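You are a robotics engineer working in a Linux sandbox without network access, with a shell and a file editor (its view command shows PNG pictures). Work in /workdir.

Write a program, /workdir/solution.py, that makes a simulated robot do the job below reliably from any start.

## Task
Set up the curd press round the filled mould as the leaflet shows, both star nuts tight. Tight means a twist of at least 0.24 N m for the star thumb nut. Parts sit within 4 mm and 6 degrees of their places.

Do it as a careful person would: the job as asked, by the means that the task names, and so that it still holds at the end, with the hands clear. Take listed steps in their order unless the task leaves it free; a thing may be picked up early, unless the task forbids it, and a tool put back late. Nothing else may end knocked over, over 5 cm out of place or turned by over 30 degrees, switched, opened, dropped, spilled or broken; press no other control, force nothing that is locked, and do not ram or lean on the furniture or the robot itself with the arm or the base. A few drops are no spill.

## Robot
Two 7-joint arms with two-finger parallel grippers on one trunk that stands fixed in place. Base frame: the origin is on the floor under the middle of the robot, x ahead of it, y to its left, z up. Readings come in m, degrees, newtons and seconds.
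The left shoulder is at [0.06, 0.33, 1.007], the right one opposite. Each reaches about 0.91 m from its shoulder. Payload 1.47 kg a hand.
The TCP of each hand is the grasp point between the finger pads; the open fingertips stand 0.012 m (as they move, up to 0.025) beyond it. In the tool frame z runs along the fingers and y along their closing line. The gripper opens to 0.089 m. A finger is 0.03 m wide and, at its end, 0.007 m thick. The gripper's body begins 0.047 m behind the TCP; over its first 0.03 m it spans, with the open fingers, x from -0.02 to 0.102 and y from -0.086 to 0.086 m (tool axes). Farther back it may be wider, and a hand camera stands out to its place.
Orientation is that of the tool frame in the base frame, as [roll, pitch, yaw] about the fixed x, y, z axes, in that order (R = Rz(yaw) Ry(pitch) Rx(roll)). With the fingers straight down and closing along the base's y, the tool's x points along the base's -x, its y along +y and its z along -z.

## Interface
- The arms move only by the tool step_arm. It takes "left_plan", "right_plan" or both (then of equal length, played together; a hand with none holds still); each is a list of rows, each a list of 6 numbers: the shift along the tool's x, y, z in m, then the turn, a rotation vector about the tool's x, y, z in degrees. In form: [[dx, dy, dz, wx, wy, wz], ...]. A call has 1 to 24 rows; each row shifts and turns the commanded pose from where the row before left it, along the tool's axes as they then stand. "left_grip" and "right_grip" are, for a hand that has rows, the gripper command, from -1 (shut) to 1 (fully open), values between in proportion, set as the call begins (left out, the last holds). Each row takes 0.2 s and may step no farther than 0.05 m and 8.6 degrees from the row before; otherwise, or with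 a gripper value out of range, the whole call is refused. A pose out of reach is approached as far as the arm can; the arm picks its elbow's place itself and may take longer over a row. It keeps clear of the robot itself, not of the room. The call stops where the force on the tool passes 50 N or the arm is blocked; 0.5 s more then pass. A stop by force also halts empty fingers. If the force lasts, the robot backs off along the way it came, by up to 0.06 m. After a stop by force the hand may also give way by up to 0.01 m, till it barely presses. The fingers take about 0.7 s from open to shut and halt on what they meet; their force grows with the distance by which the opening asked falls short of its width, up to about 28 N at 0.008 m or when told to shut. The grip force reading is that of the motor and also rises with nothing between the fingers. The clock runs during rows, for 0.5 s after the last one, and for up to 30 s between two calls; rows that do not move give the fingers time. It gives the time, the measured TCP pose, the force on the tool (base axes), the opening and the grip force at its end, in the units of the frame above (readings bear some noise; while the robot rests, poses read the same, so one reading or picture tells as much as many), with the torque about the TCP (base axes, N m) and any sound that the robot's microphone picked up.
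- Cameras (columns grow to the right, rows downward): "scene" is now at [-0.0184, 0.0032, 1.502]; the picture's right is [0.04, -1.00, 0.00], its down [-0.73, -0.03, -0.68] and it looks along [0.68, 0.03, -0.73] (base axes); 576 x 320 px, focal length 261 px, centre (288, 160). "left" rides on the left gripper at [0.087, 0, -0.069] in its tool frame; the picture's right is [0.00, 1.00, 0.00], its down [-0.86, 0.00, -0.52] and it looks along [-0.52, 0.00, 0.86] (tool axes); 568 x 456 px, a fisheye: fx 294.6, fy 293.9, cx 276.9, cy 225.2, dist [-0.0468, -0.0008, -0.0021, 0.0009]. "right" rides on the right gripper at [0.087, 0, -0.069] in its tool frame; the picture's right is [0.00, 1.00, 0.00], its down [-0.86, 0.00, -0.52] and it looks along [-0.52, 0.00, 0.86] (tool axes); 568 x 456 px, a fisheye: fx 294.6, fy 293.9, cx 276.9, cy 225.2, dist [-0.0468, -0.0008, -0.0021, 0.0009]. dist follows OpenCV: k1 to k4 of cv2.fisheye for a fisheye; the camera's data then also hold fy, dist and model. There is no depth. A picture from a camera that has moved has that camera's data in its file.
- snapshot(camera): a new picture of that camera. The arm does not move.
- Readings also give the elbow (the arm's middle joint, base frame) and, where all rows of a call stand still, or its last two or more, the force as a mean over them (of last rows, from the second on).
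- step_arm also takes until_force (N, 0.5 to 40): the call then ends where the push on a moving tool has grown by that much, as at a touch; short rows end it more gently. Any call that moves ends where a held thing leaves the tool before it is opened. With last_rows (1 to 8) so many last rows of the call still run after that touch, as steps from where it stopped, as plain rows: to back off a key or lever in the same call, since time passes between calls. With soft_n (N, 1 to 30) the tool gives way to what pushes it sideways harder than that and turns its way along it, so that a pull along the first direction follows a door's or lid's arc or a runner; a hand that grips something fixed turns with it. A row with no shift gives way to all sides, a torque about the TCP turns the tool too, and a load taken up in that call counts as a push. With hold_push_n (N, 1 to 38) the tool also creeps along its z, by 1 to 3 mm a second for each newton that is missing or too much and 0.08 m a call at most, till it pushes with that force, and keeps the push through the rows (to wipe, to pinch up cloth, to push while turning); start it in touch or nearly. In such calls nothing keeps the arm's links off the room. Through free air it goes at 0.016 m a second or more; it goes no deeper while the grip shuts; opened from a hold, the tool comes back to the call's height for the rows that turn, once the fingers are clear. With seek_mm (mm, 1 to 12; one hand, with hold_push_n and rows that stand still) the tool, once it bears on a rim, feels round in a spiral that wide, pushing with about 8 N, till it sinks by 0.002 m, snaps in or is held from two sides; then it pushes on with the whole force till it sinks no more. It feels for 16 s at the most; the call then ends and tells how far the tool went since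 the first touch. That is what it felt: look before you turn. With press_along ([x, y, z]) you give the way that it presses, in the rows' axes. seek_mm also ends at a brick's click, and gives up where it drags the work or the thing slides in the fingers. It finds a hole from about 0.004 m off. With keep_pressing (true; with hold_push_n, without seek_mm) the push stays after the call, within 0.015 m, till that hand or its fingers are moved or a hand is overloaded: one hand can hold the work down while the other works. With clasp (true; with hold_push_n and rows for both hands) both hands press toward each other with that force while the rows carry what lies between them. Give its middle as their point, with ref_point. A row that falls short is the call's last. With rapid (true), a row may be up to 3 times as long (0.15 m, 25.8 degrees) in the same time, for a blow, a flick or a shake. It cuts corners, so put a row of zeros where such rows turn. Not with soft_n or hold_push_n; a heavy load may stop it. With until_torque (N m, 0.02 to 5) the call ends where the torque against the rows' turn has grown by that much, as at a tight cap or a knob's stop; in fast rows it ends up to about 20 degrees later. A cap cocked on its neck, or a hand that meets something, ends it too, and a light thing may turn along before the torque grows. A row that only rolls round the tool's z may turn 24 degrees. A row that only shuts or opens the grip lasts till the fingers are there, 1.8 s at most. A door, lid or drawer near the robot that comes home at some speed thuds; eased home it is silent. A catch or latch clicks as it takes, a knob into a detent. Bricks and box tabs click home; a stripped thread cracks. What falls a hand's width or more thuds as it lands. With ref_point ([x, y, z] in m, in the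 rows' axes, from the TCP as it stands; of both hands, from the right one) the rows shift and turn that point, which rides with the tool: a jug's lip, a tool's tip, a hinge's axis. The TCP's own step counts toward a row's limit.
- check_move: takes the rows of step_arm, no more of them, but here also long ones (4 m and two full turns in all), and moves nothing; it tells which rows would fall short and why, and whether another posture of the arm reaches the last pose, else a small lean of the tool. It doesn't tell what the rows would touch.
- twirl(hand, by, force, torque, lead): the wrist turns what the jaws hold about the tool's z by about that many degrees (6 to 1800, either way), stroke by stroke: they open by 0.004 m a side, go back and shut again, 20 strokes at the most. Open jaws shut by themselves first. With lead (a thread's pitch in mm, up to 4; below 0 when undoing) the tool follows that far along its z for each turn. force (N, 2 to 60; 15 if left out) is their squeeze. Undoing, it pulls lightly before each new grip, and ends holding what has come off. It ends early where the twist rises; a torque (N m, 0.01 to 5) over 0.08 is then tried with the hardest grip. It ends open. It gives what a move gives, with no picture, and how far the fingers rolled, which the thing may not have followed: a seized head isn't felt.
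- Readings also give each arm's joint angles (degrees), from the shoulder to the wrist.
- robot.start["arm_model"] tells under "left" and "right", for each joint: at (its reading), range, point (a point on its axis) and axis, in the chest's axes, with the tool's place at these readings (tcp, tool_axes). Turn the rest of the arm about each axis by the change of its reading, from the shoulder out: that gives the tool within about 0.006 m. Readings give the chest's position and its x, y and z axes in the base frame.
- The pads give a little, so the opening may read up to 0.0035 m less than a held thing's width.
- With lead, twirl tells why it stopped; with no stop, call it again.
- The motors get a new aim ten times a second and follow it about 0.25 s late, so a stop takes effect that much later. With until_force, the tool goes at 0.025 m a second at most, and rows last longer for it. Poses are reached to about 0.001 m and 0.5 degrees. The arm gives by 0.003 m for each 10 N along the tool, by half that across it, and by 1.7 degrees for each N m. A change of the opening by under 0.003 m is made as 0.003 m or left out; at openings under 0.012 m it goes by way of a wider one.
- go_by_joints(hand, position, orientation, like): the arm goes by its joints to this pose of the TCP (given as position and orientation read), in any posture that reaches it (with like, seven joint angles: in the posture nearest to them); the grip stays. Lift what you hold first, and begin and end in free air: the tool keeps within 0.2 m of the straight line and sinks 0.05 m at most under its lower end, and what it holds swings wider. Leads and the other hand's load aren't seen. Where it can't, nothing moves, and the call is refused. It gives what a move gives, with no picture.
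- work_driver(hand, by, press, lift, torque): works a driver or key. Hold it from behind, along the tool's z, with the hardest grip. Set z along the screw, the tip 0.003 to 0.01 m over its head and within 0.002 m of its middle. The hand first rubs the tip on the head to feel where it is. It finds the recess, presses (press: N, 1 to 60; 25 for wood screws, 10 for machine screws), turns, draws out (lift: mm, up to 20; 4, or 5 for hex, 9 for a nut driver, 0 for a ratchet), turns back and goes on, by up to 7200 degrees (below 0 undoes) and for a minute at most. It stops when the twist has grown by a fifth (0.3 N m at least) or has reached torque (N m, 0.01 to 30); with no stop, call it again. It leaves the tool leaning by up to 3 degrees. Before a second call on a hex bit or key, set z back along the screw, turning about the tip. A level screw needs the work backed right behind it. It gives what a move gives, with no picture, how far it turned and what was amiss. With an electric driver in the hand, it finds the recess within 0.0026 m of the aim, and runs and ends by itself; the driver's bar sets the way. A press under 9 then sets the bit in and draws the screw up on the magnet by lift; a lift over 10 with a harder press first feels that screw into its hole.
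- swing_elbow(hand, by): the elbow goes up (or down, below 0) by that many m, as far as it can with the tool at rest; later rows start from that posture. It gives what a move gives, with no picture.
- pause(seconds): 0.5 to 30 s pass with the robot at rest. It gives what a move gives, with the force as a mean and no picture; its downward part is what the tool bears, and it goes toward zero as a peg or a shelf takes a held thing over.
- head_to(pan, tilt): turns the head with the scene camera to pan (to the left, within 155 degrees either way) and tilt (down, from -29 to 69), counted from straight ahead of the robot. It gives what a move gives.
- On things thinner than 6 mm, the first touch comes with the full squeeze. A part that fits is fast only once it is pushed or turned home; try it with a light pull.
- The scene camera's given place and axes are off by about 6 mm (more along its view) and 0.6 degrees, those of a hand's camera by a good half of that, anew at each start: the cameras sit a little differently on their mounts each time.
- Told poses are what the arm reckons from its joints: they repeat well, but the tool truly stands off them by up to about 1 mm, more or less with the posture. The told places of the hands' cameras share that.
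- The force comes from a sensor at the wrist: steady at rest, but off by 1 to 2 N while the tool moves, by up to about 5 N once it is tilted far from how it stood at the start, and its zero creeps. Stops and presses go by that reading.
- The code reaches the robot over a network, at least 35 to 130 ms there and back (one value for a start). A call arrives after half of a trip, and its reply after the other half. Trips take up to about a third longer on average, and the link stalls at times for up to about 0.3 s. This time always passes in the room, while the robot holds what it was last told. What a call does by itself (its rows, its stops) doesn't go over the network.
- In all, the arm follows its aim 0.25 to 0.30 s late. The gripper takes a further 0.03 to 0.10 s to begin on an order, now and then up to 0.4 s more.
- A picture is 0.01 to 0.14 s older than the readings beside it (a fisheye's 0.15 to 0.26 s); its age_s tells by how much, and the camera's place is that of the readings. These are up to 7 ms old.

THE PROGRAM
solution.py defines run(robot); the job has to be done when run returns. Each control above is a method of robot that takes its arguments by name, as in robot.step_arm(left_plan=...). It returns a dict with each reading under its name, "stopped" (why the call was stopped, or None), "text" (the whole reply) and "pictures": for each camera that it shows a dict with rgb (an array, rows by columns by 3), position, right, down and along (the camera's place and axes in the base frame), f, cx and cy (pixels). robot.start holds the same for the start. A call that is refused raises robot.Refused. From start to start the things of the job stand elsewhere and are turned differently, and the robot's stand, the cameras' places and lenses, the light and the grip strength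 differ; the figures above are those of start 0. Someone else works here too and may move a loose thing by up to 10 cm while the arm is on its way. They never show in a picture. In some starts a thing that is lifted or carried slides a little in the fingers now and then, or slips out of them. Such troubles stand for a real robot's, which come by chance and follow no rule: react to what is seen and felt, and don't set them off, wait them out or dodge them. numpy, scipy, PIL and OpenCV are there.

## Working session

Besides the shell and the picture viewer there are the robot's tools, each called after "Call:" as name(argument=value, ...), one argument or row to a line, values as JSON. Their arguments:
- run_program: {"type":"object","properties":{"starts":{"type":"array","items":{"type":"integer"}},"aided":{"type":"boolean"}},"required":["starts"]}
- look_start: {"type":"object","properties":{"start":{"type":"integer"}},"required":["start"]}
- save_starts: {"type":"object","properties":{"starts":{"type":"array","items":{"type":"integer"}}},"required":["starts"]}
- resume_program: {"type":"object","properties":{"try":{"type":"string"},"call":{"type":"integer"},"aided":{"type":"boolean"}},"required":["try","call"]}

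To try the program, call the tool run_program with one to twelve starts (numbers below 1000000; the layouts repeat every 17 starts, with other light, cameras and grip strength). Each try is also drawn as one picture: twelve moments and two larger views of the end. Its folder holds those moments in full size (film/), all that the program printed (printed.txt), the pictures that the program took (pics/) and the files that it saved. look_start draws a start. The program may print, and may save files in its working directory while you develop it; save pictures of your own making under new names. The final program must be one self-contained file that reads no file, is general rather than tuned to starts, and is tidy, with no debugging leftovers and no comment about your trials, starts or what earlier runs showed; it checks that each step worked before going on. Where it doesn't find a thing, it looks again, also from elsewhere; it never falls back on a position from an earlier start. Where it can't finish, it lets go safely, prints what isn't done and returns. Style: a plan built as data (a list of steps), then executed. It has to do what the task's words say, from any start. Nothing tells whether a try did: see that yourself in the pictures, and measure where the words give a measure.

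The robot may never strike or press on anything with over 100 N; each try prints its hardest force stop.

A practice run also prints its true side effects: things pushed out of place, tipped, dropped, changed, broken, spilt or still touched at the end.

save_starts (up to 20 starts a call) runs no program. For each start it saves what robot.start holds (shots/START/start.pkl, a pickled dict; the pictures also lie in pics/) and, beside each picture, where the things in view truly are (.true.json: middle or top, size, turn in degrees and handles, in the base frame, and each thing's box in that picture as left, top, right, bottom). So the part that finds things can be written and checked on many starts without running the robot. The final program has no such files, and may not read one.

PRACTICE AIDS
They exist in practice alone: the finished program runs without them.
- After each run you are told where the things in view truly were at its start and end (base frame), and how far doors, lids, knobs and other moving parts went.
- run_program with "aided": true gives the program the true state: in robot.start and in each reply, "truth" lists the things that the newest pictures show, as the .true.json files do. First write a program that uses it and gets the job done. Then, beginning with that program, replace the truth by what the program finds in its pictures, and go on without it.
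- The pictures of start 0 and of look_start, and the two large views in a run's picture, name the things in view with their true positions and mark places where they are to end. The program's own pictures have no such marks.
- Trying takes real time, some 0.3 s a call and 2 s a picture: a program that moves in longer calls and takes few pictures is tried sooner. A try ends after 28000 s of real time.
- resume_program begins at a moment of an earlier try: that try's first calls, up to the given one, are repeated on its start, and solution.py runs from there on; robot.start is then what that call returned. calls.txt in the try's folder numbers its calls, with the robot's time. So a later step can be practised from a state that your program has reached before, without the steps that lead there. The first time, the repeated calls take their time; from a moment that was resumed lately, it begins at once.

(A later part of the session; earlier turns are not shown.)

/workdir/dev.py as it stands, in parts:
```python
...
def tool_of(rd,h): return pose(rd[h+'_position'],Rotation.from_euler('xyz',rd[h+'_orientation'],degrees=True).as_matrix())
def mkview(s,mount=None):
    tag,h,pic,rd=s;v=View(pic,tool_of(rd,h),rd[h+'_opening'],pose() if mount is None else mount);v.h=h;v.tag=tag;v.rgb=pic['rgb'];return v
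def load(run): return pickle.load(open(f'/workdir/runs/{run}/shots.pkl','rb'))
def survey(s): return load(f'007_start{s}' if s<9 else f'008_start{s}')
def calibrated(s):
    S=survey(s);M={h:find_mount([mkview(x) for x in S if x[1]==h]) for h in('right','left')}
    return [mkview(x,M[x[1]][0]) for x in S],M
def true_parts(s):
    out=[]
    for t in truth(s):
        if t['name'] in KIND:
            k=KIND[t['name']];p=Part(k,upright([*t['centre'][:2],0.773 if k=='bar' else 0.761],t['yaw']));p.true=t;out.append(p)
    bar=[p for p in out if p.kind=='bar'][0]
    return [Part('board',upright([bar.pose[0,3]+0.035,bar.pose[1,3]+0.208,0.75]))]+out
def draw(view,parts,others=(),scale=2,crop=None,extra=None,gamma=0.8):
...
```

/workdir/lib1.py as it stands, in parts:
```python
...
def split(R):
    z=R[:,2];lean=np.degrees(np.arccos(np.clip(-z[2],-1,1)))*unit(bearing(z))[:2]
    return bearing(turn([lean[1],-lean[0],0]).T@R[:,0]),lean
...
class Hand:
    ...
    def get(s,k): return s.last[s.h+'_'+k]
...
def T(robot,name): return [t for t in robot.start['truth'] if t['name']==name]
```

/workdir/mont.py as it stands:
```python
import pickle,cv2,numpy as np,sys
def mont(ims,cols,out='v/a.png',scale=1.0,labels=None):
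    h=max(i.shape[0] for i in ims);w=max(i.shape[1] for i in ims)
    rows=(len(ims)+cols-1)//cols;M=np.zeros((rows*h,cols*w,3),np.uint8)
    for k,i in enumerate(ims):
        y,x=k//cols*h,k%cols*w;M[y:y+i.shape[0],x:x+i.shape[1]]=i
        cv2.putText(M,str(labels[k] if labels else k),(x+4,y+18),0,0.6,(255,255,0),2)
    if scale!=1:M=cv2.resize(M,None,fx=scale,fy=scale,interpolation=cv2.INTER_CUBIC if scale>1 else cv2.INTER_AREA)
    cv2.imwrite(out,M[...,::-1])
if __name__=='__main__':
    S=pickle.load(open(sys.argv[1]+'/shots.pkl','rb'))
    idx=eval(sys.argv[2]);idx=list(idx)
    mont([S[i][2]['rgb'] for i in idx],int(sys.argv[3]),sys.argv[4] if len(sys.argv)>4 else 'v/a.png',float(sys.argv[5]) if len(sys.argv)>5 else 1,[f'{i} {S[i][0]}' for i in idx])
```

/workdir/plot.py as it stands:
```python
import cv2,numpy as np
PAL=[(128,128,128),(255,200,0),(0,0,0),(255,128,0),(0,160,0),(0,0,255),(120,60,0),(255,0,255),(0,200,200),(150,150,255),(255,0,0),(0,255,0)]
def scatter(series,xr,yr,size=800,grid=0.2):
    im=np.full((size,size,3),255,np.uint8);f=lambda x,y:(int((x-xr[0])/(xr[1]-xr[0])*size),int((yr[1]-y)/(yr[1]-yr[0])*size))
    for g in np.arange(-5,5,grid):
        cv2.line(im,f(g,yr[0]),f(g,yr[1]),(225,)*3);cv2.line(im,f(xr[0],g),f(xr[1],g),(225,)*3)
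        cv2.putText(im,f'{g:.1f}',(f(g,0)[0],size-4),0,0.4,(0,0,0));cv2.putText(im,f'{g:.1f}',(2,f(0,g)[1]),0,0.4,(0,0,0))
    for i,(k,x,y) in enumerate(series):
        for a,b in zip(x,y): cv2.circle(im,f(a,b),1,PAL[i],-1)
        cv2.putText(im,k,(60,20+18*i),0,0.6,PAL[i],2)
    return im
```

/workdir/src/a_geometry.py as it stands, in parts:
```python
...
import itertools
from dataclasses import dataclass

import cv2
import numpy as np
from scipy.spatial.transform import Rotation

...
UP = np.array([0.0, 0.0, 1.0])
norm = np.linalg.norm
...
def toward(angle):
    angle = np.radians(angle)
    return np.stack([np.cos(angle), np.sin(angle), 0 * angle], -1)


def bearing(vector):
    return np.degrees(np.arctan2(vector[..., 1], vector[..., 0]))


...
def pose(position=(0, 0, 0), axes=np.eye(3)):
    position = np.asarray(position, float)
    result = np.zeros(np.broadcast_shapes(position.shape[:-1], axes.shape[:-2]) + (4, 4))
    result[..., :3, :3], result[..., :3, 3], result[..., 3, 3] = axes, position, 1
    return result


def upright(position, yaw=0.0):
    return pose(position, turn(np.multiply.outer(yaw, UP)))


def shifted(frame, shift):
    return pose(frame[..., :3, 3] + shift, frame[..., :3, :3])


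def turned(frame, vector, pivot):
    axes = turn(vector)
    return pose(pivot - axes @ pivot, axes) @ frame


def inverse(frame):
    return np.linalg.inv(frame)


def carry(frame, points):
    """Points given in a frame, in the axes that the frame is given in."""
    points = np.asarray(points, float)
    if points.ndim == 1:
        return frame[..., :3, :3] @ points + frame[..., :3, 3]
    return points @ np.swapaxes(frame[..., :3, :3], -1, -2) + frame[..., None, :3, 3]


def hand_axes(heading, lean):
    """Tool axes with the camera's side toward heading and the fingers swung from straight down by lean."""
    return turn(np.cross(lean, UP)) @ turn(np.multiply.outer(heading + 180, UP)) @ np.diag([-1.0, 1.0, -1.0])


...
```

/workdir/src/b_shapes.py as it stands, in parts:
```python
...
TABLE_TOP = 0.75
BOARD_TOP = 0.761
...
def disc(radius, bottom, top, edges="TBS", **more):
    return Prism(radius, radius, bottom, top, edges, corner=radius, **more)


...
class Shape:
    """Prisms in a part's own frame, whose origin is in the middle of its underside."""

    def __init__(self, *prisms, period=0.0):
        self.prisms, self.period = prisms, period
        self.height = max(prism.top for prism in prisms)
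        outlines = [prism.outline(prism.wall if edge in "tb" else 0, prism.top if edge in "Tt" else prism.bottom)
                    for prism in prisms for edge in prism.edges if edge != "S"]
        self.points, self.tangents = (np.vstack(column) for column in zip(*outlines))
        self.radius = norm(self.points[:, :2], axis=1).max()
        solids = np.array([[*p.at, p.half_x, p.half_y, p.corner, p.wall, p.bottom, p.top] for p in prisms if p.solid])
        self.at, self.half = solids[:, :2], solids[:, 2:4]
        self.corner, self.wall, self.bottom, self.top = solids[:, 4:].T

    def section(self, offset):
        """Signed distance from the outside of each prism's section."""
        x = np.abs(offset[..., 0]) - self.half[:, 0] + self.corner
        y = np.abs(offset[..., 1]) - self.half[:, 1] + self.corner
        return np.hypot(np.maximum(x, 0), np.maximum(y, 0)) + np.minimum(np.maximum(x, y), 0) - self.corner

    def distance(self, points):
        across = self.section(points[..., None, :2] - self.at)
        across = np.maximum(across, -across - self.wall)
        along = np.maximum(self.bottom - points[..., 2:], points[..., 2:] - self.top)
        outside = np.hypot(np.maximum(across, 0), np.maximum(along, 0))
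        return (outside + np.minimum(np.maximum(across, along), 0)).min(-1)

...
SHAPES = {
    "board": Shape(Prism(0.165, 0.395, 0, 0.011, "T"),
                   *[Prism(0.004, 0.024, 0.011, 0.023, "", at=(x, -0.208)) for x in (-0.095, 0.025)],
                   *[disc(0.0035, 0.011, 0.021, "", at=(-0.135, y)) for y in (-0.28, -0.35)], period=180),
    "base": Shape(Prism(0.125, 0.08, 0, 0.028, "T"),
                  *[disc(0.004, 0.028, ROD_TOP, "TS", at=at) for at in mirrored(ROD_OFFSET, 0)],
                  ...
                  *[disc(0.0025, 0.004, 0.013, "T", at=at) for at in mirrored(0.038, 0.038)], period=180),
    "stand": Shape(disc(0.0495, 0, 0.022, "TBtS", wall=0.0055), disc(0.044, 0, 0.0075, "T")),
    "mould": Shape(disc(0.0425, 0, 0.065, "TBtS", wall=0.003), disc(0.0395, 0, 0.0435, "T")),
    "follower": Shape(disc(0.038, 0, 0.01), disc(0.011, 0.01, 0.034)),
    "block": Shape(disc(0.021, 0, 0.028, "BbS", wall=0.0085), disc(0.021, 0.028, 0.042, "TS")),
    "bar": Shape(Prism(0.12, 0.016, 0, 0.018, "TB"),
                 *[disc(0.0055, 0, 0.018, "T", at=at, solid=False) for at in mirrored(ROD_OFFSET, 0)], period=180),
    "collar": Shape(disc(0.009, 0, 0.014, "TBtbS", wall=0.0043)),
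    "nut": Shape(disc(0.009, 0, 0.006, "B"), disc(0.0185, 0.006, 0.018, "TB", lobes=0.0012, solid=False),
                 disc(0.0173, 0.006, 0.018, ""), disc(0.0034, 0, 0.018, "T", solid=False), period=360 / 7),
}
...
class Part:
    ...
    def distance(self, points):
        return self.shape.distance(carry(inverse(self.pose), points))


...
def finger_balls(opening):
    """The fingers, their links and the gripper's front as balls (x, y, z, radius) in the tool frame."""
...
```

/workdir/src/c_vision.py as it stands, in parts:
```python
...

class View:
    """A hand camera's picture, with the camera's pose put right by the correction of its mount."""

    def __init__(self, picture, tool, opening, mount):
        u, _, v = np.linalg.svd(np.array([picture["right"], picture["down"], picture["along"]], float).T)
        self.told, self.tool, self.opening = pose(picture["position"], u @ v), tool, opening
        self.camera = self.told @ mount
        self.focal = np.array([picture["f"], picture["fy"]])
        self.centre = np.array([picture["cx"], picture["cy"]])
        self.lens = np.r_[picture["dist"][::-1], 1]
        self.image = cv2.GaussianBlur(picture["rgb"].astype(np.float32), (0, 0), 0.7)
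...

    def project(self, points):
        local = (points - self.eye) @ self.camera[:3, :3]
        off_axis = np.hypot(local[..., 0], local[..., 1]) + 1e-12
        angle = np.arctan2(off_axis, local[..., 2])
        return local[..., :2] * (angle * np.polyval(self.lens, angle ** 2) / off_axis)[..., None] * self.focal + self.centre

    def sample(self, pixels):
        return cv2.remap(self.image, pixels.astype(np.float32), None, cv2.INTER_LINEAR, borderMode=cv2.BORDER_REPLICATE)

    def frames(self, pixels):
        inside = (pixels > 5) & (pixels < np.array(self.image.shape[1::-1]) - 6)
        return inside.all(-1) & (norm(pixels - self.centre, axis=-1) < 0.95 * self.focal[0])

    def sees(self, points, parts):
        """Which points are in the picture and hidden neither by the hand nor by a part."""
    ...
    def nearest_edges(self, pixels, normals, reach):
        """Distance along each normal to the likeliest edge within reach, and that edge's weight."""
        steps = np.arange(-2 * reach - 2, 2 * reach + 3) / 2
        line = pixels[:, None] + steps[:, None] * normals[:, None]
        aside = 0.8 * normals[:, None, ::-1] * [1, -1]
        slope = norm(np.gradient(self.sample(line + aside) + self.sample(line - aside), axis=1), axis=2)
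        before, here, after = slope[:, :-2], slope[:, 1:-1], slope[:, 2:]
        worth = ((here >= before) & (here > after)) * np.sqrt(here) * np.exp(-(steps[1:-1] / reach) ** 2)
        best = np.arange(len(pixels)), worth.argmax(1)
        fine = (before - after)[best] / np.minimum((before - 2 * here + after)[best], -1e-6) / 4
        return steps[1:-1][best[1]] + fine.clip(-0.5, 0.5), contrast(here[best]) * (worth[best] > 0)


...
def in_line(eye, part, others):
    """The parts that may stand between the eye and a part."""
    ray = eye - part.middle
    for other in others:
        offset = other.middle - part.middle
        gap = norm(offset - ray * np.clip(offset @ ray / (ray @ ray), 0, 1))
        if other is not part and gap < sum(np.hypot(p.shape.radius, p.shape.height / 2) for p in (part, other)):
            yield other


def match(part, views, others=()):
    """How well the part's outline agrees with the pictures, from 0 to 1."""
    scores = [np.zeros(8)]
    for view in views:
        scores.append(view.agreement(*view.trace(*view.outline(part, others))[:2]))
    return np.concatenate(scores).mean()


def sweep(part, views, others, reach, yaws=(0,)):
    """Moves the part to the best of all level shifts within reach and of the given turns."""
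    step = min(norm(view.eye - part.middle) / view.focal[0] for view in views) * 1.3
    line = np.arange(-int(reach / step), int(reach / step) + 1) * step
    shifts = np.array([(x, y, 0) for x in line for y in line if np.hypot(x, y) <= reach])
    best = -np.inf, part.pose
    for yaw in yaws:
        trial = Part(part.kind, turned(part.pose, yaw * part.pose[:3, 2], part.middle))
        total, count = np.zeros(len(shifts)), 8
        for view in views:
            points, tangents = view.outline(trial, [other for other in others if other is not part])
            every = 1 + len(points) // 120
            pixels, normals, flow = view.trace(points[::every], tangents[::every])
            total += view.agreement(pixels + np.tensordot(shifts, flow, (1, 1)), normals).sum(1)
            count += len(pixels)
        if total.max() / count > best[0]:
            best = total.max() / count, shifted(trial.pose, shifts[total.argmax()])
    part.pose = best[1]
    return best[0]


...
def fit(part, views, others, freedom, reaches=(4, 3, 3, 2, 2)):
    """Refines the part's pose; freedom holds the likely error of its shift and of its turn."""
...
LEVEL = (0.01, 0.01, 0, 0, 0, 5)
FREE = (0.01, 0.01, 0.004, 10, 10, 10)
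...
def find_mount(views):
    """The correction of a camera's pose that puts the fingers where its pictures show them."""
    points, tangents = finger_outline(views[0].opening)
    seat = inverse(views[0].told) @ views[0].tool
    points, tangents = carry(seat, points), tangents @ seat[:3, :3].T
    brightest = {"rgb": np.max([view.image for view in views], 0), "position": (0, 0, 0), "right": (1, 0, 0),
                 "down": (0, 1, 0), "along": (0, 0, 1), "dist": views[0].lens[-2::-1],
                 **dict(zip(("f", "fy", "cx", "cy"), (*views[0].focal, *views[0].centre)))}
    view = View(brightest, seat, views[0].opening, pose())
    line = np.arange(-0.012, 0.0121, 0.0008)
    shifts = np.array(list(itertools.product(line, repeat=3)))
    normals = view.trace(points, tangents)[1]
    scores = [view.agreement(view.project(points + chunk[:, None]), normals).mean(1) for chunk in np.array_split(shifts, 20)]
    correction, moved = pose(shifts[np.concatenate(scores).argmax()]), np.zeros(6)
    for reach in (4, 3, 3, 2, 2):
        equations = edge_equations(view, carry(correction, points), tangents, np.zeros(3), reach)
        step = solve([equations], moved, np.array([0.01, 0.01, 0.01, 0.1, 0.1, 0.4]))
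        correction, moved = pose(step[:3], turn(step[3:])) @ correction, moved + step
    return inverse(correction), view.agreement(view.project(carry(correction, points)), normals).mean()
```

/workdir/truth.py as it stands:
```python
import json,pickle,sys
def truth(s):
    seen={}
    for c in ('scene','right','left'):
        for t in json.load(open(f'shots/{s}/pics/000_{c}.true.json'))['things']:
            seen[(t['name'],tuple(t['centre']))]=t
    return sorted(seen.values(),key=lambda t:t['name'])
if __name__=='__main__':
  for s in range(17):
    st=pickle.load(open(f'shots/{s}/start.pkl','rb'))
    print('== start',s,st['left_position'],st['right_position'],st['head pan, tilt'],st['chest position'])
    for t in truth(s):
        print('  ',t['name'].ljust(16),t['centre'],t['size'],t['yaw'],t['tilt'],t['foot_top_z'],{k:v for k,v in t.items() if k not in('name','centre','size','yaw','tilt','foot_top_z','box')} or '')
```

```bash
cd /workdir && python3 - <<'E'
import re
p='src/a_geometry.py';s=open(p).read()
i=s.index('def hand_axes')
s=s[:i]+'''def tool_at(station):
    """The tool's pose at a station: x, y, z, the heading of the camera's side, tilt toward it and roll."""
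    station = np.asarray(station, float)
    angles = (station[..., 3:] * [1, -1, 1] + [0, 0, 180]).reshape(-1, 3)
    axes = Rotation.from_euler("ZYX", angles, degrees=True).as_matrix()
    return pose(station[..., :3], axes.reshape(station.shape[:-1] + (3, 3)))


def station_of(tool):
    tilt = np.degrees(np.arcsin(np.clip(tool[..., 2, 0], -1, 1)))
    roll = np.degrees(np.arctan2(-tool[..., 2, 1], -tool[..., 2, 2]))
    return np.concatenate([tool[..., :3, 3], np.stack([bearing(tool[..., :3, 0]), tilt, roll], -1)], -1)


'''
s=s.replace('from dataclasses import dataclass\n','from dataclasses import dataclass\nfrom functools import cached_property\n')
s=s.replace('from scipy.spatial.transform','from scipy.sparse.csgraph import dijkstra\nfrom scipy.spatial.transform')
open(p,'w').write(s)

p='src/b_shapes.py';s=open(p).read()
s=s.replace('''    def __init__(self, *prisms, period=0.0):
        self.prisms, self.period = prisms, period
''','''    def __init__(self, colour, *prisms, period=0.0, tumbles=False):
        self.colour, self.prisms, self.period, self.tumbles = colour, prisms, period, tumbles
''')
s=s.replace('''        self.corner, self.wall, self.bottom, self.top = solids[:, 4:].T
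''','''        self.corner, self.wall, self.bottom, self.top = solids[:, 4:].T
        self.bound = np.hypot(self.radius, self.height / 2)
        spread = np.random.default_rng(0).uniform([-1, -1, 0], 1, (9000, 3)) * [self.radius, self.radius, self.height]
        self.core = spread[self.distance(spread) < -0.001][:150]
''')
for k,c in dict(board='buff',base='red wood',tray='white',stand='green',mould='white',follower='blue',block='pale wood',bar='pale wood',collar='brass',nut='black').items():
    s=s.replace(f'"{k}": Shape(',f'"{k}": Shape("{c}", ')
s=s.replace('disc(0.044, 0, 0.0075, "T"))','disc(0.044, 0, 0.0075, "T"), tumbles=True)').replace('disc(0.011, 0.01, 0.034))','disc(0.011, 0.01, 0.034), tumbles=True)').replace('disc(0.021, 0.028, 0.042, "TS"))','disc(0.021, 0.028, 0.042, "TS"), tumbles=True)').replace('"TBtbS", wall=0.0043))','"TBtbS", wall=0.0043), tumbles=True)').replace('period=360 / 7)','period=360 / 7, tumbles=True)')
open(p,'w').write(s)

p='src/c_vision.py';s=open(p).read()
s=s.replace('''

class View:''','''
# Mean and spread of log(red / green), log(green / blue) and log brightness, measured from the board's own.
COLOURS = {
    "buff": ((0, 0, -0.05), (0.04, 0.04, 0.15)),
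    "red wood": ((0.22, 0.04, -0.3), (0.11, 0.08, 0.3)),
    "pale wood": ((-0.05, 0.01, 0.3), (0.05, 0.04, 0.11)),
    "brass": ((0.03, 0.38, -0.2), (0.09, 0.14, 0.35)),
    "green": ((-0.35, 0.08, -0.1), (0.09, 0.09, 0.3)),
    "blue": ((-0.47, -0.47, -0.05), (0.13, 0.11, 0.3)),
    "black": ((-0.11, -0.2, -1.05), (0.08, 0.1, 0.35)),
    "white": ((-0.13, -0.21, 0.3), (0.04, 0.07, 0.25)),
}


def shades(rgb):
    red, green, blue = np.moveaxis(np.log(rgb + 8), -1, 0)
    return np.stack([red - green, green - blue, (red + green + blue) / 3], -1)


def lattice(xs, ys, z):
    return np.stack(np.broadcast_arrays(xs[:, None], ys, z), -1)


class View:''',1)
s=s.replace('''    def project(self''','''    @cached_property
    def colours(self):
        """For each colour, how likely each pixel is to have it. The commonest hue on the table is the board's."""
        pixels = self.project(lattice(np.arange(0.59, 0.86, 0.008), np.arange(-0.36, 0.27, 0.008), BOARD_TOP))
        samples = shades(sample(self.image, pixels)[self.frames(pixels)])
        alike = norm(samples[:, None, :2] - samples[::5, :2], axis=2) < 0.03
        picture = shades(self.image) - np.median(samples[alike[:, alike.sum(0).argmax()]], 0)
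        odds = [np.exp(-(((picture - np.float32(mean)) / np.float32(spread)) ** 2).sum(2) / 2) / np.sqrt(np.prod(spread))
                for mean, spread in COLOURS.values()]
        total = sum(odds) + 1e-4
        return {name: (share / total).astype(np.float32) for name, share in zip(COLOURS, odds)}

    @cached_property
    def free(self):
        """The pixels that the hand leaves free."""
        rows, columns = np.indices(self.image.shape[:2])
        mask = self.frames(np.dstack([columns, rows])).astype(np.float32)
        balls = finger_balls(self.opening)
        centres = carry(self.tool, balls[:, :3])
        for pixel, size in zip(self.project(centres), (balls[:, 3] + 0.003) / norm(centres - self.eye, axis=1)):
            cv2.circle(mask, [int(value) for value in pixel], int(1.1 * size * self.focal[0]), 0, -1)
        return mask

    def project(self''',1)
s=s.replace('''    def sample(self, pixels):
        return cv2.remap(self.image, pixels.astype(np.float32), None, cv2.INTER_LINEAR, borderMode=cv2.BORDER_REPLICATE)

''','')
s=s.replace('self.sample(line + aside) + self.sample(line - aside)','sample(self.image, line + aside) + sample(self.image, line - aside)')
s=s.replace('''def lattice(''','''def sample(image, pixels):
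    return cv2.remap(image, pixels.astype(np.float32), None, cv2.INTER_LINEAR, borderMode=cv2.BORDER_REPLICATE)


def lattice(''')
s=s.replace('''        inside = (pixels > 5) & (pixels < np.array(self.image.shape[1::-1]) - 6)
''','''        inside = (pixels > 5) & (pixels < [self.image.shape[1] - 6, self.centre[1] + 0.5 * self.focal[1]])
''')
s=s.replace('sum(np.hypot(p.shape.radius, p.shape.height / 2) for p in (part, other))','part.shape.bound + other.shape.bound')
s=s.replace('line = np.arange(-0.012, 0.0121, 0.0008)\n    shifts = np.array(list(itertools.product(line, repeat=3)))','across, along = np.arange(-0.012, 0.0121, 0.0008), np.arange(-0.018, 0.0181, 0.0012)\n    shifts = np.array(list(itertools.product(across, across, along)))')
open(p,'w').write(s)
E
cat > src/d_scene.py <<'E'
# ---------------------------------------------------------------- finding the parts

CELL = 0.0025
TABLE_XS, TABLE_YS = np.arange(0.48, 0.96, CELL), np.arange(-0.7, 0.7, CELL)


def colour_share(part, views, others):
    """The share of the part's body that shows in its colour."""
    shares, points = [np.zeros(3)], carry(part.pose, part.shape.core)
    for view in views:
        seen = view.sees(points, in_line(view.eye, part, others))
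        shares.append(sample(view.colours[part.shape.colour], view.project(points)[None])[0, seen])
    return np.concatenate(shares).mean()


def likeness(part, views, others):
    return np.sqrt(colour_share(part, views, others)) * match(part, views, others)


def hints(kind, views, level):
    """Upright poses where the pictures show a patch of the kind's colour and size, the likeliest first."""
    shape = SHAPES[kind]
    points = lattice(TABLE_XS, TABLE_YS, level + min(shape.top[0], shape.height))
    shares = weights = np.float32(1e-3)
    for view in views:
        pixels = view.project(points)
        weight = sample(view.free, pixels) * (0.25 / norm(points - view.eye, axis=2)) ** 4
        shares, weights = shares + weight * sample(view.colours[shape.colour], pixels), weights + weight
    patch = (shares / (weights + 0.02)).astype(np.float32)
    line = np.arange(-int(shape.radius / CELL) - 4, int(shape.radius / CELL) + 5) * CELL
    yaws = np.arange(0, 180, 4) if shape.period == 180 else [0]
    responses = []
    for yaw in yaws if kind != "board" else [0]:
        outside = shape.section(carry(upright((0, 0, 0), -yaw), lattice(line, line, 0))[..., None, :2] - shape.at).min(-1)
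        inside, rim = outside < 0, (outside > 0.003) & (outside < 0.01)
        stencil = inside / inside.sum() - 0.6 * rim / rim.sum()
        responses.append(cv2.filter2D(patch, -1, stencil, borderType=cv2.BORDER_CONSTANT))
    best, turns = np.max(responses, 0), np.argmax(responses, 0)
    while best.max() > 0.12:
        spot = np.unravel_index(best.argmax(), best.shape)
        yield upright([*points[spot][:2], level], yaws[turns[spot]])
        best[norm(points - points[spot], axis=2) < shape.radius] = 0


def facing(part, views, most=3):
    """The views that show the part best."""
    framed = [view for view in views if view.frames(view.project(part.middle))]
    return sorted(framed, key=lambda view: norm(view.eye - part.middle))[:most]


def spins(shape):
    """The turns about its own axis that a search for a roughly known part has to try."""
    return {0: [0], 180: np.arange(-4, 5, 2)}.get(shape.period, np.arange(5) * shape.period / 5)


class Scene:
    """What is known of the parts."""

    def __init__(self):
        self.parts = []

    def named(self, kind):
        return [part for part in self.parts if part.kind == kind]

    def besides(self, part):
        return [other for other in self.parts if other is not part]

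    def level(self, points):
        """The height of the table, the board or the base's plate under each point."""
        level = np.full(points.shape[:-1], TABLE_TOP)
        for part in self.named("board") + self.named("base"):
            over = part.shape.section(carry(inverse(part.pose), points)[..., None, :2] - part.shape.at)[..., 0] < 0
            level = np.where(over, np.maximum(level, part.pose[2, 3] + part.shape.top[0]), level)
        return level

    def rest(self, part):
        points = carry(part.pose, part.shape.points)
        part.pose = shifted(part.pose, UP * (self.level(points) - points[:, 2]).max())

    def search(self, kind, views, others, level):
        """The best upright find of a kind in the pictures, and its likeness."""
        finds = [(0, None)]
        for start in itertools.islice(hints(kind, views, level), 5):
            trial = Part(kind, start)
            shown = facing(trial, views)
            if shown and all(other.distance(trial.middle) > 0 for other in others):
                sweep(trial, shown, others, 0.008 + trial.shape.height / 10, spins(trial.shape))
                fit(trial, shown, others, LEVEL)
                finds.append((likeness(trial, shown, others), trial))
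        return max(finds, key=lambda find: find[0])
E
cat > q.py <<'E'
from dev import *
LV=dict(board=0.75,bar=0.773)
for s in range(17):
    V,M=calibrated(s);T=true_parts(s);sc=Scene();t0=time.time();out=[]
    for k in 'board base bar mould tray stand follower block nut nut collar collar'.split():
        q,p=sc.search(k,V,sc.parts,LV.get(k,0.761))
        if p is None: out.append(f'{k} NONE');continue
        sc.parts.append(p);t=min((t for t in T if t.kind==k),key=lambda t:norm(t.middle-p.middle))
        e=norm((t.middle-p.middle)[:2])*1e3;odd=k!='board' and t.true['tilt']>2
        q2,p2=sc.search(k,V,sc.parts,LV.get(k,0.761)) if k!='board' else (0,0)
        out.append(f"{k[:3]}{'*' if odd else ''} {e:.0f} {q:.2f}/{q2:.2f}")
    print(s,' | '.join(out),round(time.time()-t0,1))
E
time python3 q.py
```

```text
0 boa 1 0.57/0.00 | bas 1 0.43/0.22 | bar 1 0.78/0.11 | mou 2 0.79/0.19 | tra 0 0.67/0.19 | sta 2 0.80/0.00 | fol 1 0.76/0.07 | blo 1 0.63/0.00 | nut 0 0.77/0.71 | nut 1 0.71/0.16 | col 0 0.62/0.53 | col 1 0.53/0.00 9.2
1 boa 2 0.46/0.00 | bas 2 0.56/0.11 | bar 2 0.78/0.02 | mou 1 0.77/0.24 | tra 0 0.72/0.07 | sta 1 0.86/0.02 | fol 2 0.77/0.05 | blo 3 0.52/0.00 | nut 2 0.77/0.75 | nut 2 0.75/0.09 | col 2 0.53/0.52 | col 2 0.52/0.08 8.6
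2 boa 3 0.48/0.00 | bas 2 0.46/0.13 | bar 2 0.82/0.04 | mou 1 0.83/0.19 | tra 0 0.70/0.11 | sta* 2 0.64/0.01 | fol 2 0.78/0.06 | blo 1 0.66/0.00 | nut 3 0.74/0.38 | nut* 3 0.38/0.15 | col 2 0.61/0.52 | col 2 0.52/0.05 7.1
3 boa 4 0.47/0.00 | bas 0 0.49/0.14 | bar 1 0.80/0.03 | mou 0 0.81/0.22 | tra 1 0.66/0.11 | sta* 3 0.64/0.01 | fol 2 0.73/0.09 | block NONE | nut 2 0.69/0.63 | nut 2 0.63/0.17 | col 2 0.57/0.56 | col 4 0.56/0.15 7.3
4 boa 3 0.43/0.00 | bas 2 0.46/0.15 | bar 4 0.74/0.02 | mou 1 0.80/0.23 | tra 1 0.66/0.30 | sta 2 0.80/0.00 | fol 4 0.73/0.09 | blo 5 0.59/0.00 | nut 4 0.74/0.71 | nut 4 0.71/0.19 | col 3 0.63/0.58 | col 3 0.58/0.10 7.6
5 boa 1 0.56/0.00 | bas 2 0.54/0.12 | bar 1 0.81/0.02 | mou 0 0.82/0.14 | tra 1 0.72/0.26 | sta* 3 0.71/0.00 | fol 2 0.76/0.13 | blo 1 0.66/0.00 | nut 1 0.75/0.67 | nut 1 0.67/0.17 | col 2 0.62/0.51 | col 3 0.51/0.07 8.2
6 boa 1 0.52/0.00 | bas 1 0.48/0.10 | bar 1 0.82/0.07 | mou 0 0.82/0.25 | tra 2 0.67/0.19 | sta 1 0.81/0.03 | fol 1 0.77/0.09 | blo 1 0.63/0.00 | nut 1 0.73/0.36 | nut* 7 0.36/0.14 | col 2 0.62/0.55 | col 2 0.55/0.00 9.1
7 boa 1 0.55/0.00 | bas 1 0.48/0.12 | bar 1 0.83/0.05 | mou 0 0.84/0.19 | tra 2 0.67/0.32 | sta* 1 0.68/0.02 | fol 2 0.77/0.08 | blo 2 0.69/0.00 | nut 2 0.74/0.20 | nut 348 0.20/0.17 | col 3 0.57/0.16 | col* 9 0.16/0.05 9.6
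8 boa 2 0.47/0.00 | bas 1 0.49/0.10 | bar 1 0.67/0.11 | mou 1 0.78/0.23 | tra 1 0.65/0.31 | sta 1 0.82/0.02 | fol 1 0.78/0.12 | blo 1 0.53/0.00 | nut 1 0.79/0.77 | nut 1 0.77/0.13 | col 1 0.62/0.56 | col 0 0.56/0.17 9.6
9 boa 0 0.51/0.00 | bas 1 0.53/0.10 | bar 0 0.83/0.09 | mou 1 0.80/0.19 | tra 2 0.68/0.31 | sta 1 0.85/0.00 | fol 1 0.78/0.09 | blo* 10 0.28/0.11 | nut 1 0.69/0.69 | nut 1 0.69/0.15 | col 1 0.58/0.58 | col 1 0.58/0.04 9.5
10 boa 2 0.51/0.00 | bas 1 0.46/0.13 | bar 2 0.79/0.09 | mou 1 0.82/0.16 | tra 2 0.67/0.29 | sta 2 0.80/0.01 | fol 2 0.75/0.08 | blo 2 0.62/0.00 | nut 2 0.75/0.72 | nut 3 0.72/0.16 | col 2 0.51/0.51 | col 1 0.51/0.07 8.6
11 boa 1 0.57/0.00 | bas 1 0.46/0.25 | bar 0 0.75/0.02 | mou 2 0.80/0.12 | tra 1 0.68/0.22 | sta 2 0.84/0.00 | fol 1 0.73/0.08 | block NONE | nut 1 0.77/0.31 | nut* 2 0.31/0.20 | col 1 0.59/0.55 | col 0 0.55/0.18 8.3
12 boa 4 0.43/0.00 | bas 4 0.42/0.11 | bar 4 0.83/0.03 | mou 2 0.81/0.24 | tra 4 0.70/0.24 | sta* 5 0.70/0.01 | fol 4 0.75/0.08 | blo 4 0.67/0.00 | nut 4 0.73/0.71 | nut 4 0.71/0.18 | col 5 0.61/0.48 | col 5 0.48/0.20 9.1
13 boa 2 0.46/0.00 | bas 0 0.40/0.12 | bar 2 0.81/0.06 | mou 1 0.83/0.25 | tra 2 0.65/0.13 | sta 2 0.80/0.03 | fol 2 0.78/0.09 | blo 2 0.66/0.00 | nut 2 0.75/0.74 | nut 2 0.74/0.15 | col 1 0.61/0.61 | col 2 0.61/0.00 9.5
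14 boa 1 0.46/0.00 | bas 2 0.46/0.10 | bar 1 0.77/0.04 | mou 0 0.83/0.10 | tra 2 0.66/0.52 | sta 1 0.80/0.01 | fol 1 0.78/0.06 | blo 1 0.68/0.00 | nut 1 0.78/0.75 | nut 1 0.75/0.09 | col 1 0.68/0.58 | col 0 0.58/0.00 9.7
15 boa 4 0.49/0.00 | bas 0 0.41/0.13 | bar 2 0.84/0.09 | mou 2 0.83/0.22 | tra 3 0.66/0.11 | sta* 2 0.68/0.00 | fol 2 0.76/0.09 | blo 2 0.70/0.00 | nut 2 0.79/0.75 | nut 2 0.75/0.15 | col 1 0.59/0.58 | col 4 0.58/0.05 9.7
16 boa 3 0.53/0.00 | bas 1 0.53/0.10 | bar 2 0.70/0.02 | mou 2 0.71/0.25 | tra 4 0.68/0.23 | sta 2 0.87/0.00 | fol 2 0.78/0.09 | blo 2 0.49/0.00 | nut 3 0.75/0.69 | nut 2 0.69/0.23 | col 3 0.51/0.50 | col 3 0.50/0.08 9.1
real	2m41.748s
user	2m36.859s
sys	0m3.260s
```

```bash
cd /workdir && cat >> dev.py <<'E'

def classmap(v):
    pal=np.array([(170,150,110),(150,50,30),(255,230,150),(255,180,0),(0,200,0),(0,80,255),(0,0,0),(255,255,255)],float)
    m=np.dstack(list(v.colours.values()));return ((m@pal+(1-m.sum(2))[...,None]*[255,0,255])*(0.5+0.5*v.free[...,None])).clip(0,255).astype('uint8')
E
cat > q.py <<'E'
from dev import *
ims=[]
for s in (3,11,7,9):
    S=survey(s)
    for i in(0,1):
        v=mkview(S[i]);c=v.project(np.array([0.66,-0.38,0.76])).astype(int);x=max(0,min(568-220,c[0]-110))
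        ims+=[v.rgb[30:280,x:x+220],classmap(v)[30:280,x:x+220]]
mont(ims,8,'v/a.png',1.0)
E
python3 q.py
```

```text
(no output)
```

View /workdir/v/a.png

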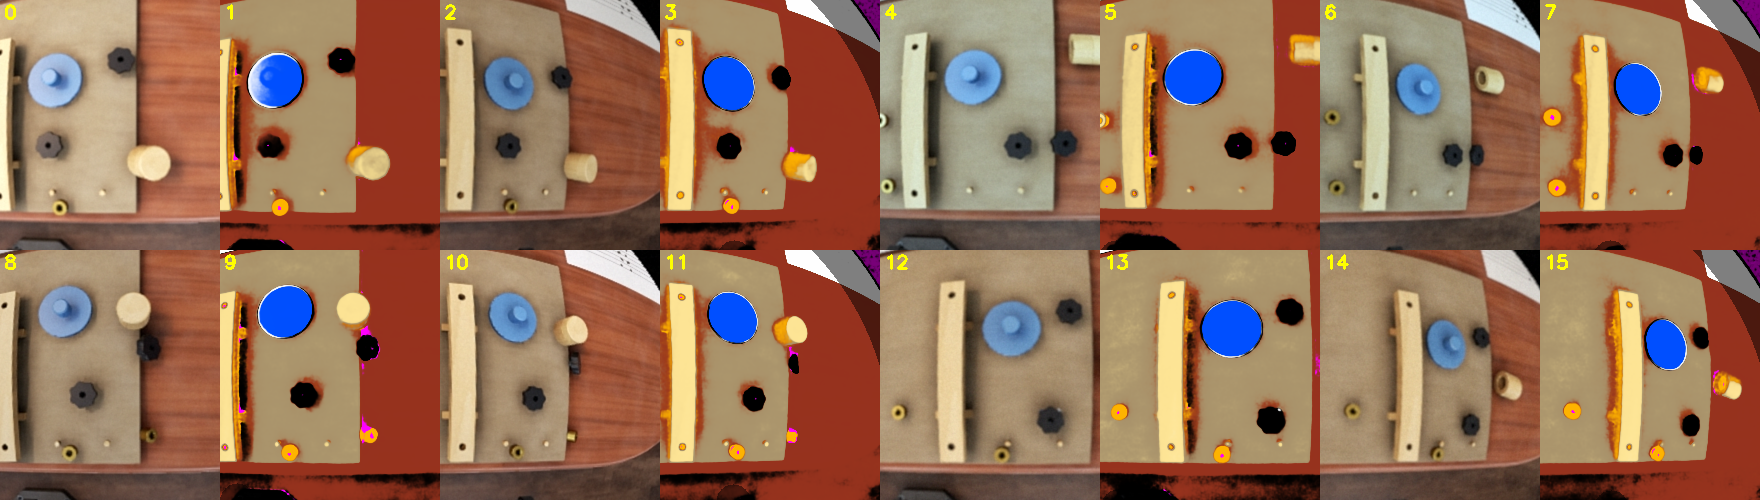

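```bash
cd /workdir && cat > q.py <<'E'
from dev import *
from plot import scatter
C={'block':[],'collar':[],'nut':[]}
for s in range(0,17):
    V,M=calibrated(s);P=true_parts(s)
    for p in P[1:]:
        if p.true['tilt']>2 or p.kind not in C: continue
        vs=facing(p,V);sweep(p,vs,P,0.006,spins(p.shape));fit(p,vs,P,LEVEL)
        for v in vs:
            pixels = v.project(lattice(np.arange(0.59, 0.86, 0.008), np.arange(-0.36, 0.27, 0.008), BOARD_TOP))
            samples = shades(sample(v.image, pixels)[v.frames(pixels)])
            alike = norm(samples[:, None, :2] - samples[::5, :2], axis=2) < 0.03
            ref=np.median(samples[alike[:, alike.sum(0).argmax()]], 0)
            pts=carry(p.pose,p.shape.core[::2]);pts=pts[v.sees(pts,[q for q in P if q is not p])]
            if len(pts): C[p.kind].append(shades(sample(v.image,v.project(pts)[None])[0])-ref)
C={k:np.vstack(c) for k,c in C.items()}
a=scatter([(k,c[:,0],c[:,1]) for k,c in C.items()],(-0.5,0.5),(-0.5,0.9),600,0.1)
b=scatter([(k,c[:,1],c[:,2]) for k,c in C.items()],(-0.5,0.9),(-1.6,0.7),600,0.1)
cv2.imwrite('v/a.png',np.hstack([a,b])[...,::-1])
E
python3 q.py
```

```text
(no output)
```

View /workdir/v/a.png

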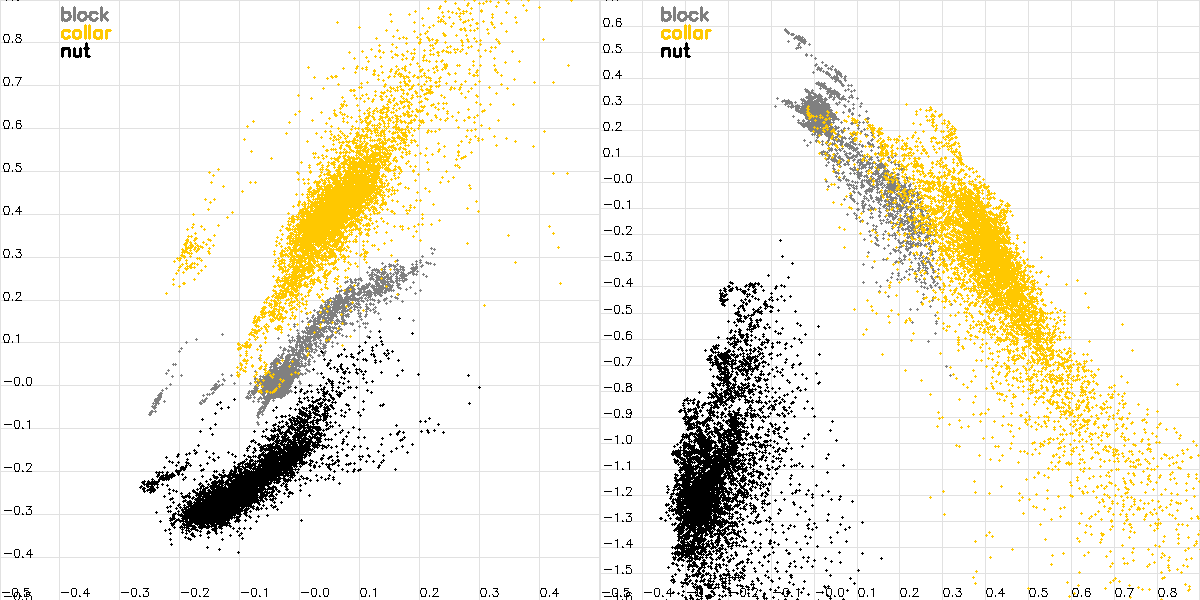

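```bash
cd /workdir && python3 - <<'E'
p='src/c_vision.py';s=open(p).read()
i=s.index('COLOURS = {');j=s.index('def shades')
s=s[:i]+'''COLOURS = {
    "buff": [((0, 0, -0.05), (0.04, 0.04, 0.15))],
    "red wood": [((0.22, 0.04, -0.3), (0.11, 0.08, 0.3))],
    "pale wood": [((-0.05, 0.01, 0.3), (0.05, 0.04, 0.12)), ((0.01, 0.11, 0.08), (0.04, 0.05, 0.13)),
                  ((0.11, 0.22, -0.17), (0.05, 0.04, 0.15))],
    "brass": [((0.04, 0.38, -0.2), (0.08, 0.11, 0.3)), ((0.18, 0.68, -0.95), (0.1, 0.18, 0.35))],
    "green": [((-0.35, 0.08, -0.1), (0.09, 0.09, 0.3))],
    "blue": [((-0.47, -0.47, -0.05), (0.13, 0.11, 0.3))],
    "black": [((-0.11, -0.22, -1.1), (0.08, 0.09, 0.35))],
    "white": [((-0.13, -0.21, 0.3), (0.04, 0.07, 0.25))],
}


'''+s[j:]
i=s.index('    @cached_property\n    def colours');j=s.index('    @cached_property\n    def free')
s=s[:i]+'''    @cached_property
    def board_shade(self):
        """The commonest light shade on the table, which is the board's."""
        pixels = self.project(lattice(np.arange(0.59, 0.86, 0.008), np.arange(-0.36, 0.27, 0.008), BOARD_TOP))
        samples = shades(sample(self.image, pixels)[sample(self.free, pixels) > 0.5])
        alike = norm(samples[:, None, :2] - samples[::5, :2], axis=2) < 0.04
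        lightness = np.exp(2 * np.minimum(samples[:, 2], np.percentile(samples[:, 2], 65)))
        return np.median(samples[alike[:, (lightness @ alike).argmax()]], 0)

    @cached_property
    def colours(self):
        """For each colour, how likely each pixel is to have it."""
        picture = shades(self.image) - self.board_shade
        odds = {name: sum(np.exp(-(((picture - mean) / spread) ** 2).sum(2) / 2) / np.sqrt(spread.prod())
                          for mean, spread in np.float32(variants)) for name, variants in COLOURS.items()}
        total = sum(odds.values()) + 1e-4
        return {name: share / total for name, share in odds.items()}

'''+s[j:]
open(p,'w').write(s)
E
cat > q.py <<'E'
from dev import *
for s in range(0,17):
    V,M=calibrated(s);P=true_parts(s);o=[]
    for v in V:
        g=lattice(np.arange(-0.15,0.15,0.01),np.arange(-0.38,0.38,0.01),0.011).reshape(-1,3);g=carry(P[0].pose,g);g=g[v.sees(g,P[1:])]
        ref=np.median(shades(sample(v.image,v.project(g)[None])[0]),0);o.append(np.round(v.board_shade-ref,2))
    o=np.array(o);print(s,abs(o).max(0), ref.round(2))
E
python3 q.py
```

```text
0 [0.01 0.01 0.03] [0.1  0.27 4.95]
1 [0.02 0.02 0.08] [0.2  0.29 4.99]
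2 [0.01 0.01 0.03] [0.17 0.25 4.83]
3 [0.01 0.   0.05] [0.13 0.21 5.  ]
4 [0.01 0.01 0.05] [0.16 0.27 5.08]
5 [0.   0.01 0.03] [0.14 0.25 4.96]
6 [0.01 0.01 0.03] [0.16 0.27 5.06]
7 [0.01 0.01 0.05] [0.16 0.27 5.03]
8 [0.03 0.01 0.08] [0.16 0.3  5.13]
9 [0.   0.01 0.04] [0.17 0.26 4.97]
10 [0.01 0.01 0.05] [0.17 0.28 4.97]
11 [0.01 0.   0.05] [0.12 0.23 4.9 ]
12 [0.01 0.   0.03] [0.18 0.26 4.98]
13 [0.01 0.01 0.04] [0.13 0.23 4.85]
14 [0.01 0.01 0.04] [0.16 0.29 5.06]
15 [0.   0.   0.06] [0.16 0.26 5.04]
16 [0.03 0.03 0.17] [0.14 0.29 5.16]
```

```bash
cd /workdir && cat >> src/d_scene.py <<'E'

    def tumble(self, part, views, others):
        """The best find of a small part near its place in any attitude, and its likeness."""
        trials = []
        for tilt in range(0, 181, 15):
            for way in np.linspace(0, 360, 1 + int(20 * np.sin(np.radians(tilt))), endpoint=False):
                trial = Part(part.kind, turned(upright(part.middle - UP * part.shape.height / 2), tilt * toward(way), part.middle))
                self.rest(trial)
                trials.append((sweep(trial, views, others, 0.004 + part.shape.bound / 3, spins(part.shape)[::2], 2), trial))
        finds = []
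        for _, trial in sorted(trials, key=lambda find: -find[0])[:12]:
            self.rest(trial)
            sweep(trial, views, others, 0.004, spins(part.shape))
            fit(trial, views, others, FREE)
            finds.append((likeness(trial, views, others), trial))
        return finds
E
python3 - <<'E'
p='/workdir/src/c_vision.py';s=open(p).read()
s=s.replace('def sweep(part, views, others, reach, yaws=(0,)):','def sweep(part, views, others, reach, yaws=(0,), stride=1.3):').replace('for view in views) * 1.3','for view in views) * stride')
open(p,'w').write(s)
E
cat > q.py <<'E'
from dev import *
for r in ('006_start7','006_start9','006_start12','006_start15','005_start15'):
    S=load(r);print(r,[(i,s[0],s[1][0],np.round(station_of(tool_of(s[3],s[1])),2).tolist(),s[3][s[1]+'_opening']) for i,s in enumerate(S)][:9])
for s in (2,3,6,7,9,11,12):
    for t in truth(s):
        if t['tilt']>2: print(s,t['name'],t['centre'],t['tilt'],t['yaw'],t['foot_top_z'],t['size'])
E
python3 q.py
```

```text
006_start7 [(0, 'brass collar', 'r', [0.58, -0.43, 0.84, -0.4, -0.1, -0.2], 0.0888), (1, 'brass collar', 'r', [0.58, -0.42, 0.84, 110.0, 0.2, -0.0], 0.0888), (2, 'brass collar', 'r', [0.56, -0.44, 0.9, -150.4, 0.2, 0.0], 0.0888), (3, 'star thumb nut', 'r', [0.56, -0.44, 0.9, -150.4, 0.2, 0.0], 0.0888), (4, 'star thumb nut', 'r', [0.69, -0.42, 0.84, 110.2, 0.1, -0.2], 0.0888), (5, 'star thumb nut', 'r', [0.59, -0.44, 0.9, -153.2, 0.2, -0.1], 0.0888)]
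006_start9 [(0, 'pressure block', 'r', [0.67, -0.55, 0.85, 0.0, -0.2, 0.1], 0.0888), (1, 'pressure block', 'r', [0.67, -0.55, 0.85, 109.9, -0.2, -0.2], 0.0888), (2, 'pressure block', 'r', [0.59, -0.48, 0.89, -158.2, -0.2, -0.4], 0.0888)]
006_start12 [(0, 'brass collar', 'r', [0.56, -0.43, 0.83, 0.0, 0.1, -0.2], 0.0887), (1, 'brass collar', 'r', [0.56, -0.43, 0.83, 110.2, 0.1, -0.1], 0.0887), (2, 'brass collar', 'r', [0.55, -0.44, 0.9, -150.7, 0.1, -0.2], 0.0887)]
006_start15 [(0, 'stand pre', 'l', [0.67, 0.33, 0.85, 0.1, 0.0, 0.2], 0.0249), (1, 'stand held', 'l', [0.67, 0.34, 0.8, -0.4, 0.0, -0.4], 0.0077), (2, 'stand side', 'r', [0.45, -0.02, 1.11, -90.1, -59.0, -0.3], 0.0889), (3, 'stand side', 'r', [0.45, -0.02, 1.04, 88.8, -84.7, 178.7], 0.0889), (4, 'follower pre', 'r', [0.72, -0.31, 0.84, -0.3, 0.1, 0.1], 0.0405), (5, 'follower held', 'r', [0.72, -0.3, 0.8, 0.2, 0.1, 0.1], 0.022), (6, 'follower side', 'l', [0.45, -0.04, 1.11, 90.7, -58.7, 0.9], 0.0889), (7, 'follower side', 'l', [0.45, -0.03, 1.07, -88.0, -84.9, -177.9], 0.0889), (8, 'block pre', 'r', [0.75, -0.39, 0.84, -0.2, -0.1, 0.1], 0.0596)]
005_start15 [(0, 'cal', 'r', [0.57, -0.33, 0.85, 90.0, 0.3, 0.0], 0.0889), (1, 'w0.089', 'r', [0.57, -0.06, 0.8, 159.9, -0.1, 0.0], 0.0889), (2, 'w0.07', 'r', [0.57, -0.06, 0.8, 159.8, 0.0, 0.0], 0.07), (3, 'w0.05', 'r', [0.57, -0.06, 0.8, 160.3, 0.0, -0.0], 0.0499), (4, 'w0.03', 'r', [0.57, -0.06, 0.8, 159.8, 0.0, 0.0], 0.0299), (5, 'w0.015', 'r', [0.57, -0.06, 0.8, 160.3, 0.0, 0.0], 0.0152), (6, 'w0', 'r', [0.57, -0.06, 0.8, 159.8, 0.1, 0.1], 0.0), (7, 'parts', 'l', [0.6, 0.25, 0.92, 0.1, 0.0, -0.2], 0.0889), (8, 'parts', 'l', [0.68, 0.3, 0.9, 0.1, 0.0, 0.2], 0.0889)]
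2 draining stand [0.711, 0.379, 0.771] 13 48.0 [0.745, 0.797] [0.099, 0.099, 0.022]
2 star thumb nut [0.607, -0.426, 0.761] 16 32.0 [0.746, 0.776] [0.036, 0.036, 0.018]
3 draining stand [0.774, 0.381, 0.771] 12 -12.0 [0.748, 0.794] [0.099, 0.099, 0.022]
3 pressure block [0.606, -0.431, 0.777] 22 144.0 [0.747, 0.808] [0.042, 0.042, 0.042]
6 star thumb nut [0.62, -0.377, 0.761] 15 -22.0 [0.746, 0.776] [0.036, 0.036, 0.018]
7 brass collar [0.576, -0.426, 0.761] 39 -6.0 [0.75, 0.772] [0.018, 0.018, 0.014]
7 draining stand [0.803, 0.381, 0.771] 12 128.0 [0.746, 0.796] [0.099, 0.099, 0.022]
7 star thumb nut [0.693, -0.424, 0.765] 44 -20.0 [0.742, 0.788] [0.036, 0.036, 0.018]
9 pressure block [0.67, -0.554, 0.771] 90 172.0 [0.749, 0.793] [0.042, 0.042, 0.042]
11 pressure block [0.761, -0.508, 0.771] 90 -178.0 [0.749, 0.793] [0.042, 0.042, 0.042]
11 star thumb nut [0.629, -0.476, 0.761] 16 -60.0 [0.746, 0.776] [0.036, 0.036, 0.018]
12 brass collar [0.563, -0.428, 0.759] 90 179.0 [0.746, 0.772] [0.018, 0.018, 0.014]
12 draining stand [0.73, 0.384, 0.77] 11 176.0 [0.749, 0.791] [0.099, 0.099, 0.022]
```

```bash
cd /workdir && cat > q.py <<'E'
from dev import *
ims=[]
for s,kind,idx in((7,'collar',(0,1)),(7,'nut',(0,4)),(9,'block',(0,1)),(12,'collar',(0,1)),(3,'block',None),(11,'block',None),(11,'nut',None),(2,'nut',None),(2,'stand',None),(7,'nut',None)):
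    V,M=calibrated(s);T=true_parts(s);sc=Scene();sc.parts=T
    p=[p for p in T if p.kind==kind and p.true['tilt']>2][0];p.pose=shifted(p.pose,[0.003,-0.002,0])
    vs=[mkview(load(f'006_start{s}')[i],M['right'][0]) for i in idx] if idx else facing(p,V,2)
    t0=time.time();F=sorted(sc.tumble(p,vs,sc.besides(p)),key=lambda f:-f[0])
    print(s,kind,p.true['centre'],p.true['tilt'],round(time.time()-t0,1),[(round(q,2),int(f.tilt),int(bearing(f.pose[:3,2]))) for q,f in F[:7]],F[0][1].middle)
    for v in vs: ims.append(cv2.resize(draw(v,[F[0][1]],T[:2],4,(None,max(14,1.4*p.shape.bound*290/norm(v.eye-p.middle)))),(300,300)))
mont(ims,6,'v/a.png')
E
python3 q.py
```

```text
7 collar [0.576, -0.426, 0.761] 39 0.8 [(np.float64(0.45), 138, 93), (np.float64(0.45), 40, -88), (np.float64(0.42), 137, 73), (np.float64(0.41), 42, -108), (np.float64(0.36), 142, 82), (np.float64(0.35), 37, -97), (np.float64(0.34), 118, -35)] [ 0.5748 -0.4256  0.7607]
7 nut [0.693, -0.424, 0.765] 44 2.6 [(np.float64(0.43), 43, -88), (np.float64(0.24), 136, 96), (np.float64(0.22), 120, 94), (np.float64(0.22), 135, 80), (np.float64(0.22), 120, -89), (np.float64(0.22), 31, -88), (np.float64(0.21), 165, 80)] [ 0.6916 -0.4235  0.7631]Traceback (most recent call last):
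  File "/workdir/q.py", line 7, in <module>
    t0=time.time();F=sorted(sc.tumble(p,vs,sc.besides(p)),key=lambda f:-f[0])
                            ~~~~~~~~~^^^^^^^^^^^^^^^^^^^^
  File "<string>", line 622, in tumble
  File "<string>", line 534, in likeness
  File "<string>", line 529, in colour_share
    val = self.func(instance)
  File "<string>", line 339, in colours
    val = self.func(instance)
  File "<string>", line 333, in board_shade
    return _quantile_unchecked(
        a, q, axis, out, overwrite_input, method, keepdims, weights)
    return _ureduce(a,
                    func=_quantile_ureduce_func,
    ...<5 lines>...
                    overwrite_input=overwrite_input,
                    method=method)
    r = func(a, **kwargs)
    result = _quantile(arr,
                       quantiles=q,
    ...<2 lines>...
                       out=out,
                       weights=wgt)
    slices_having_nans = np.isnan(arr[-1, ...])
                                  ~~~^^^^^^^^^
IndexError: index -1 is out of bounds for axis 0 with size 0
```

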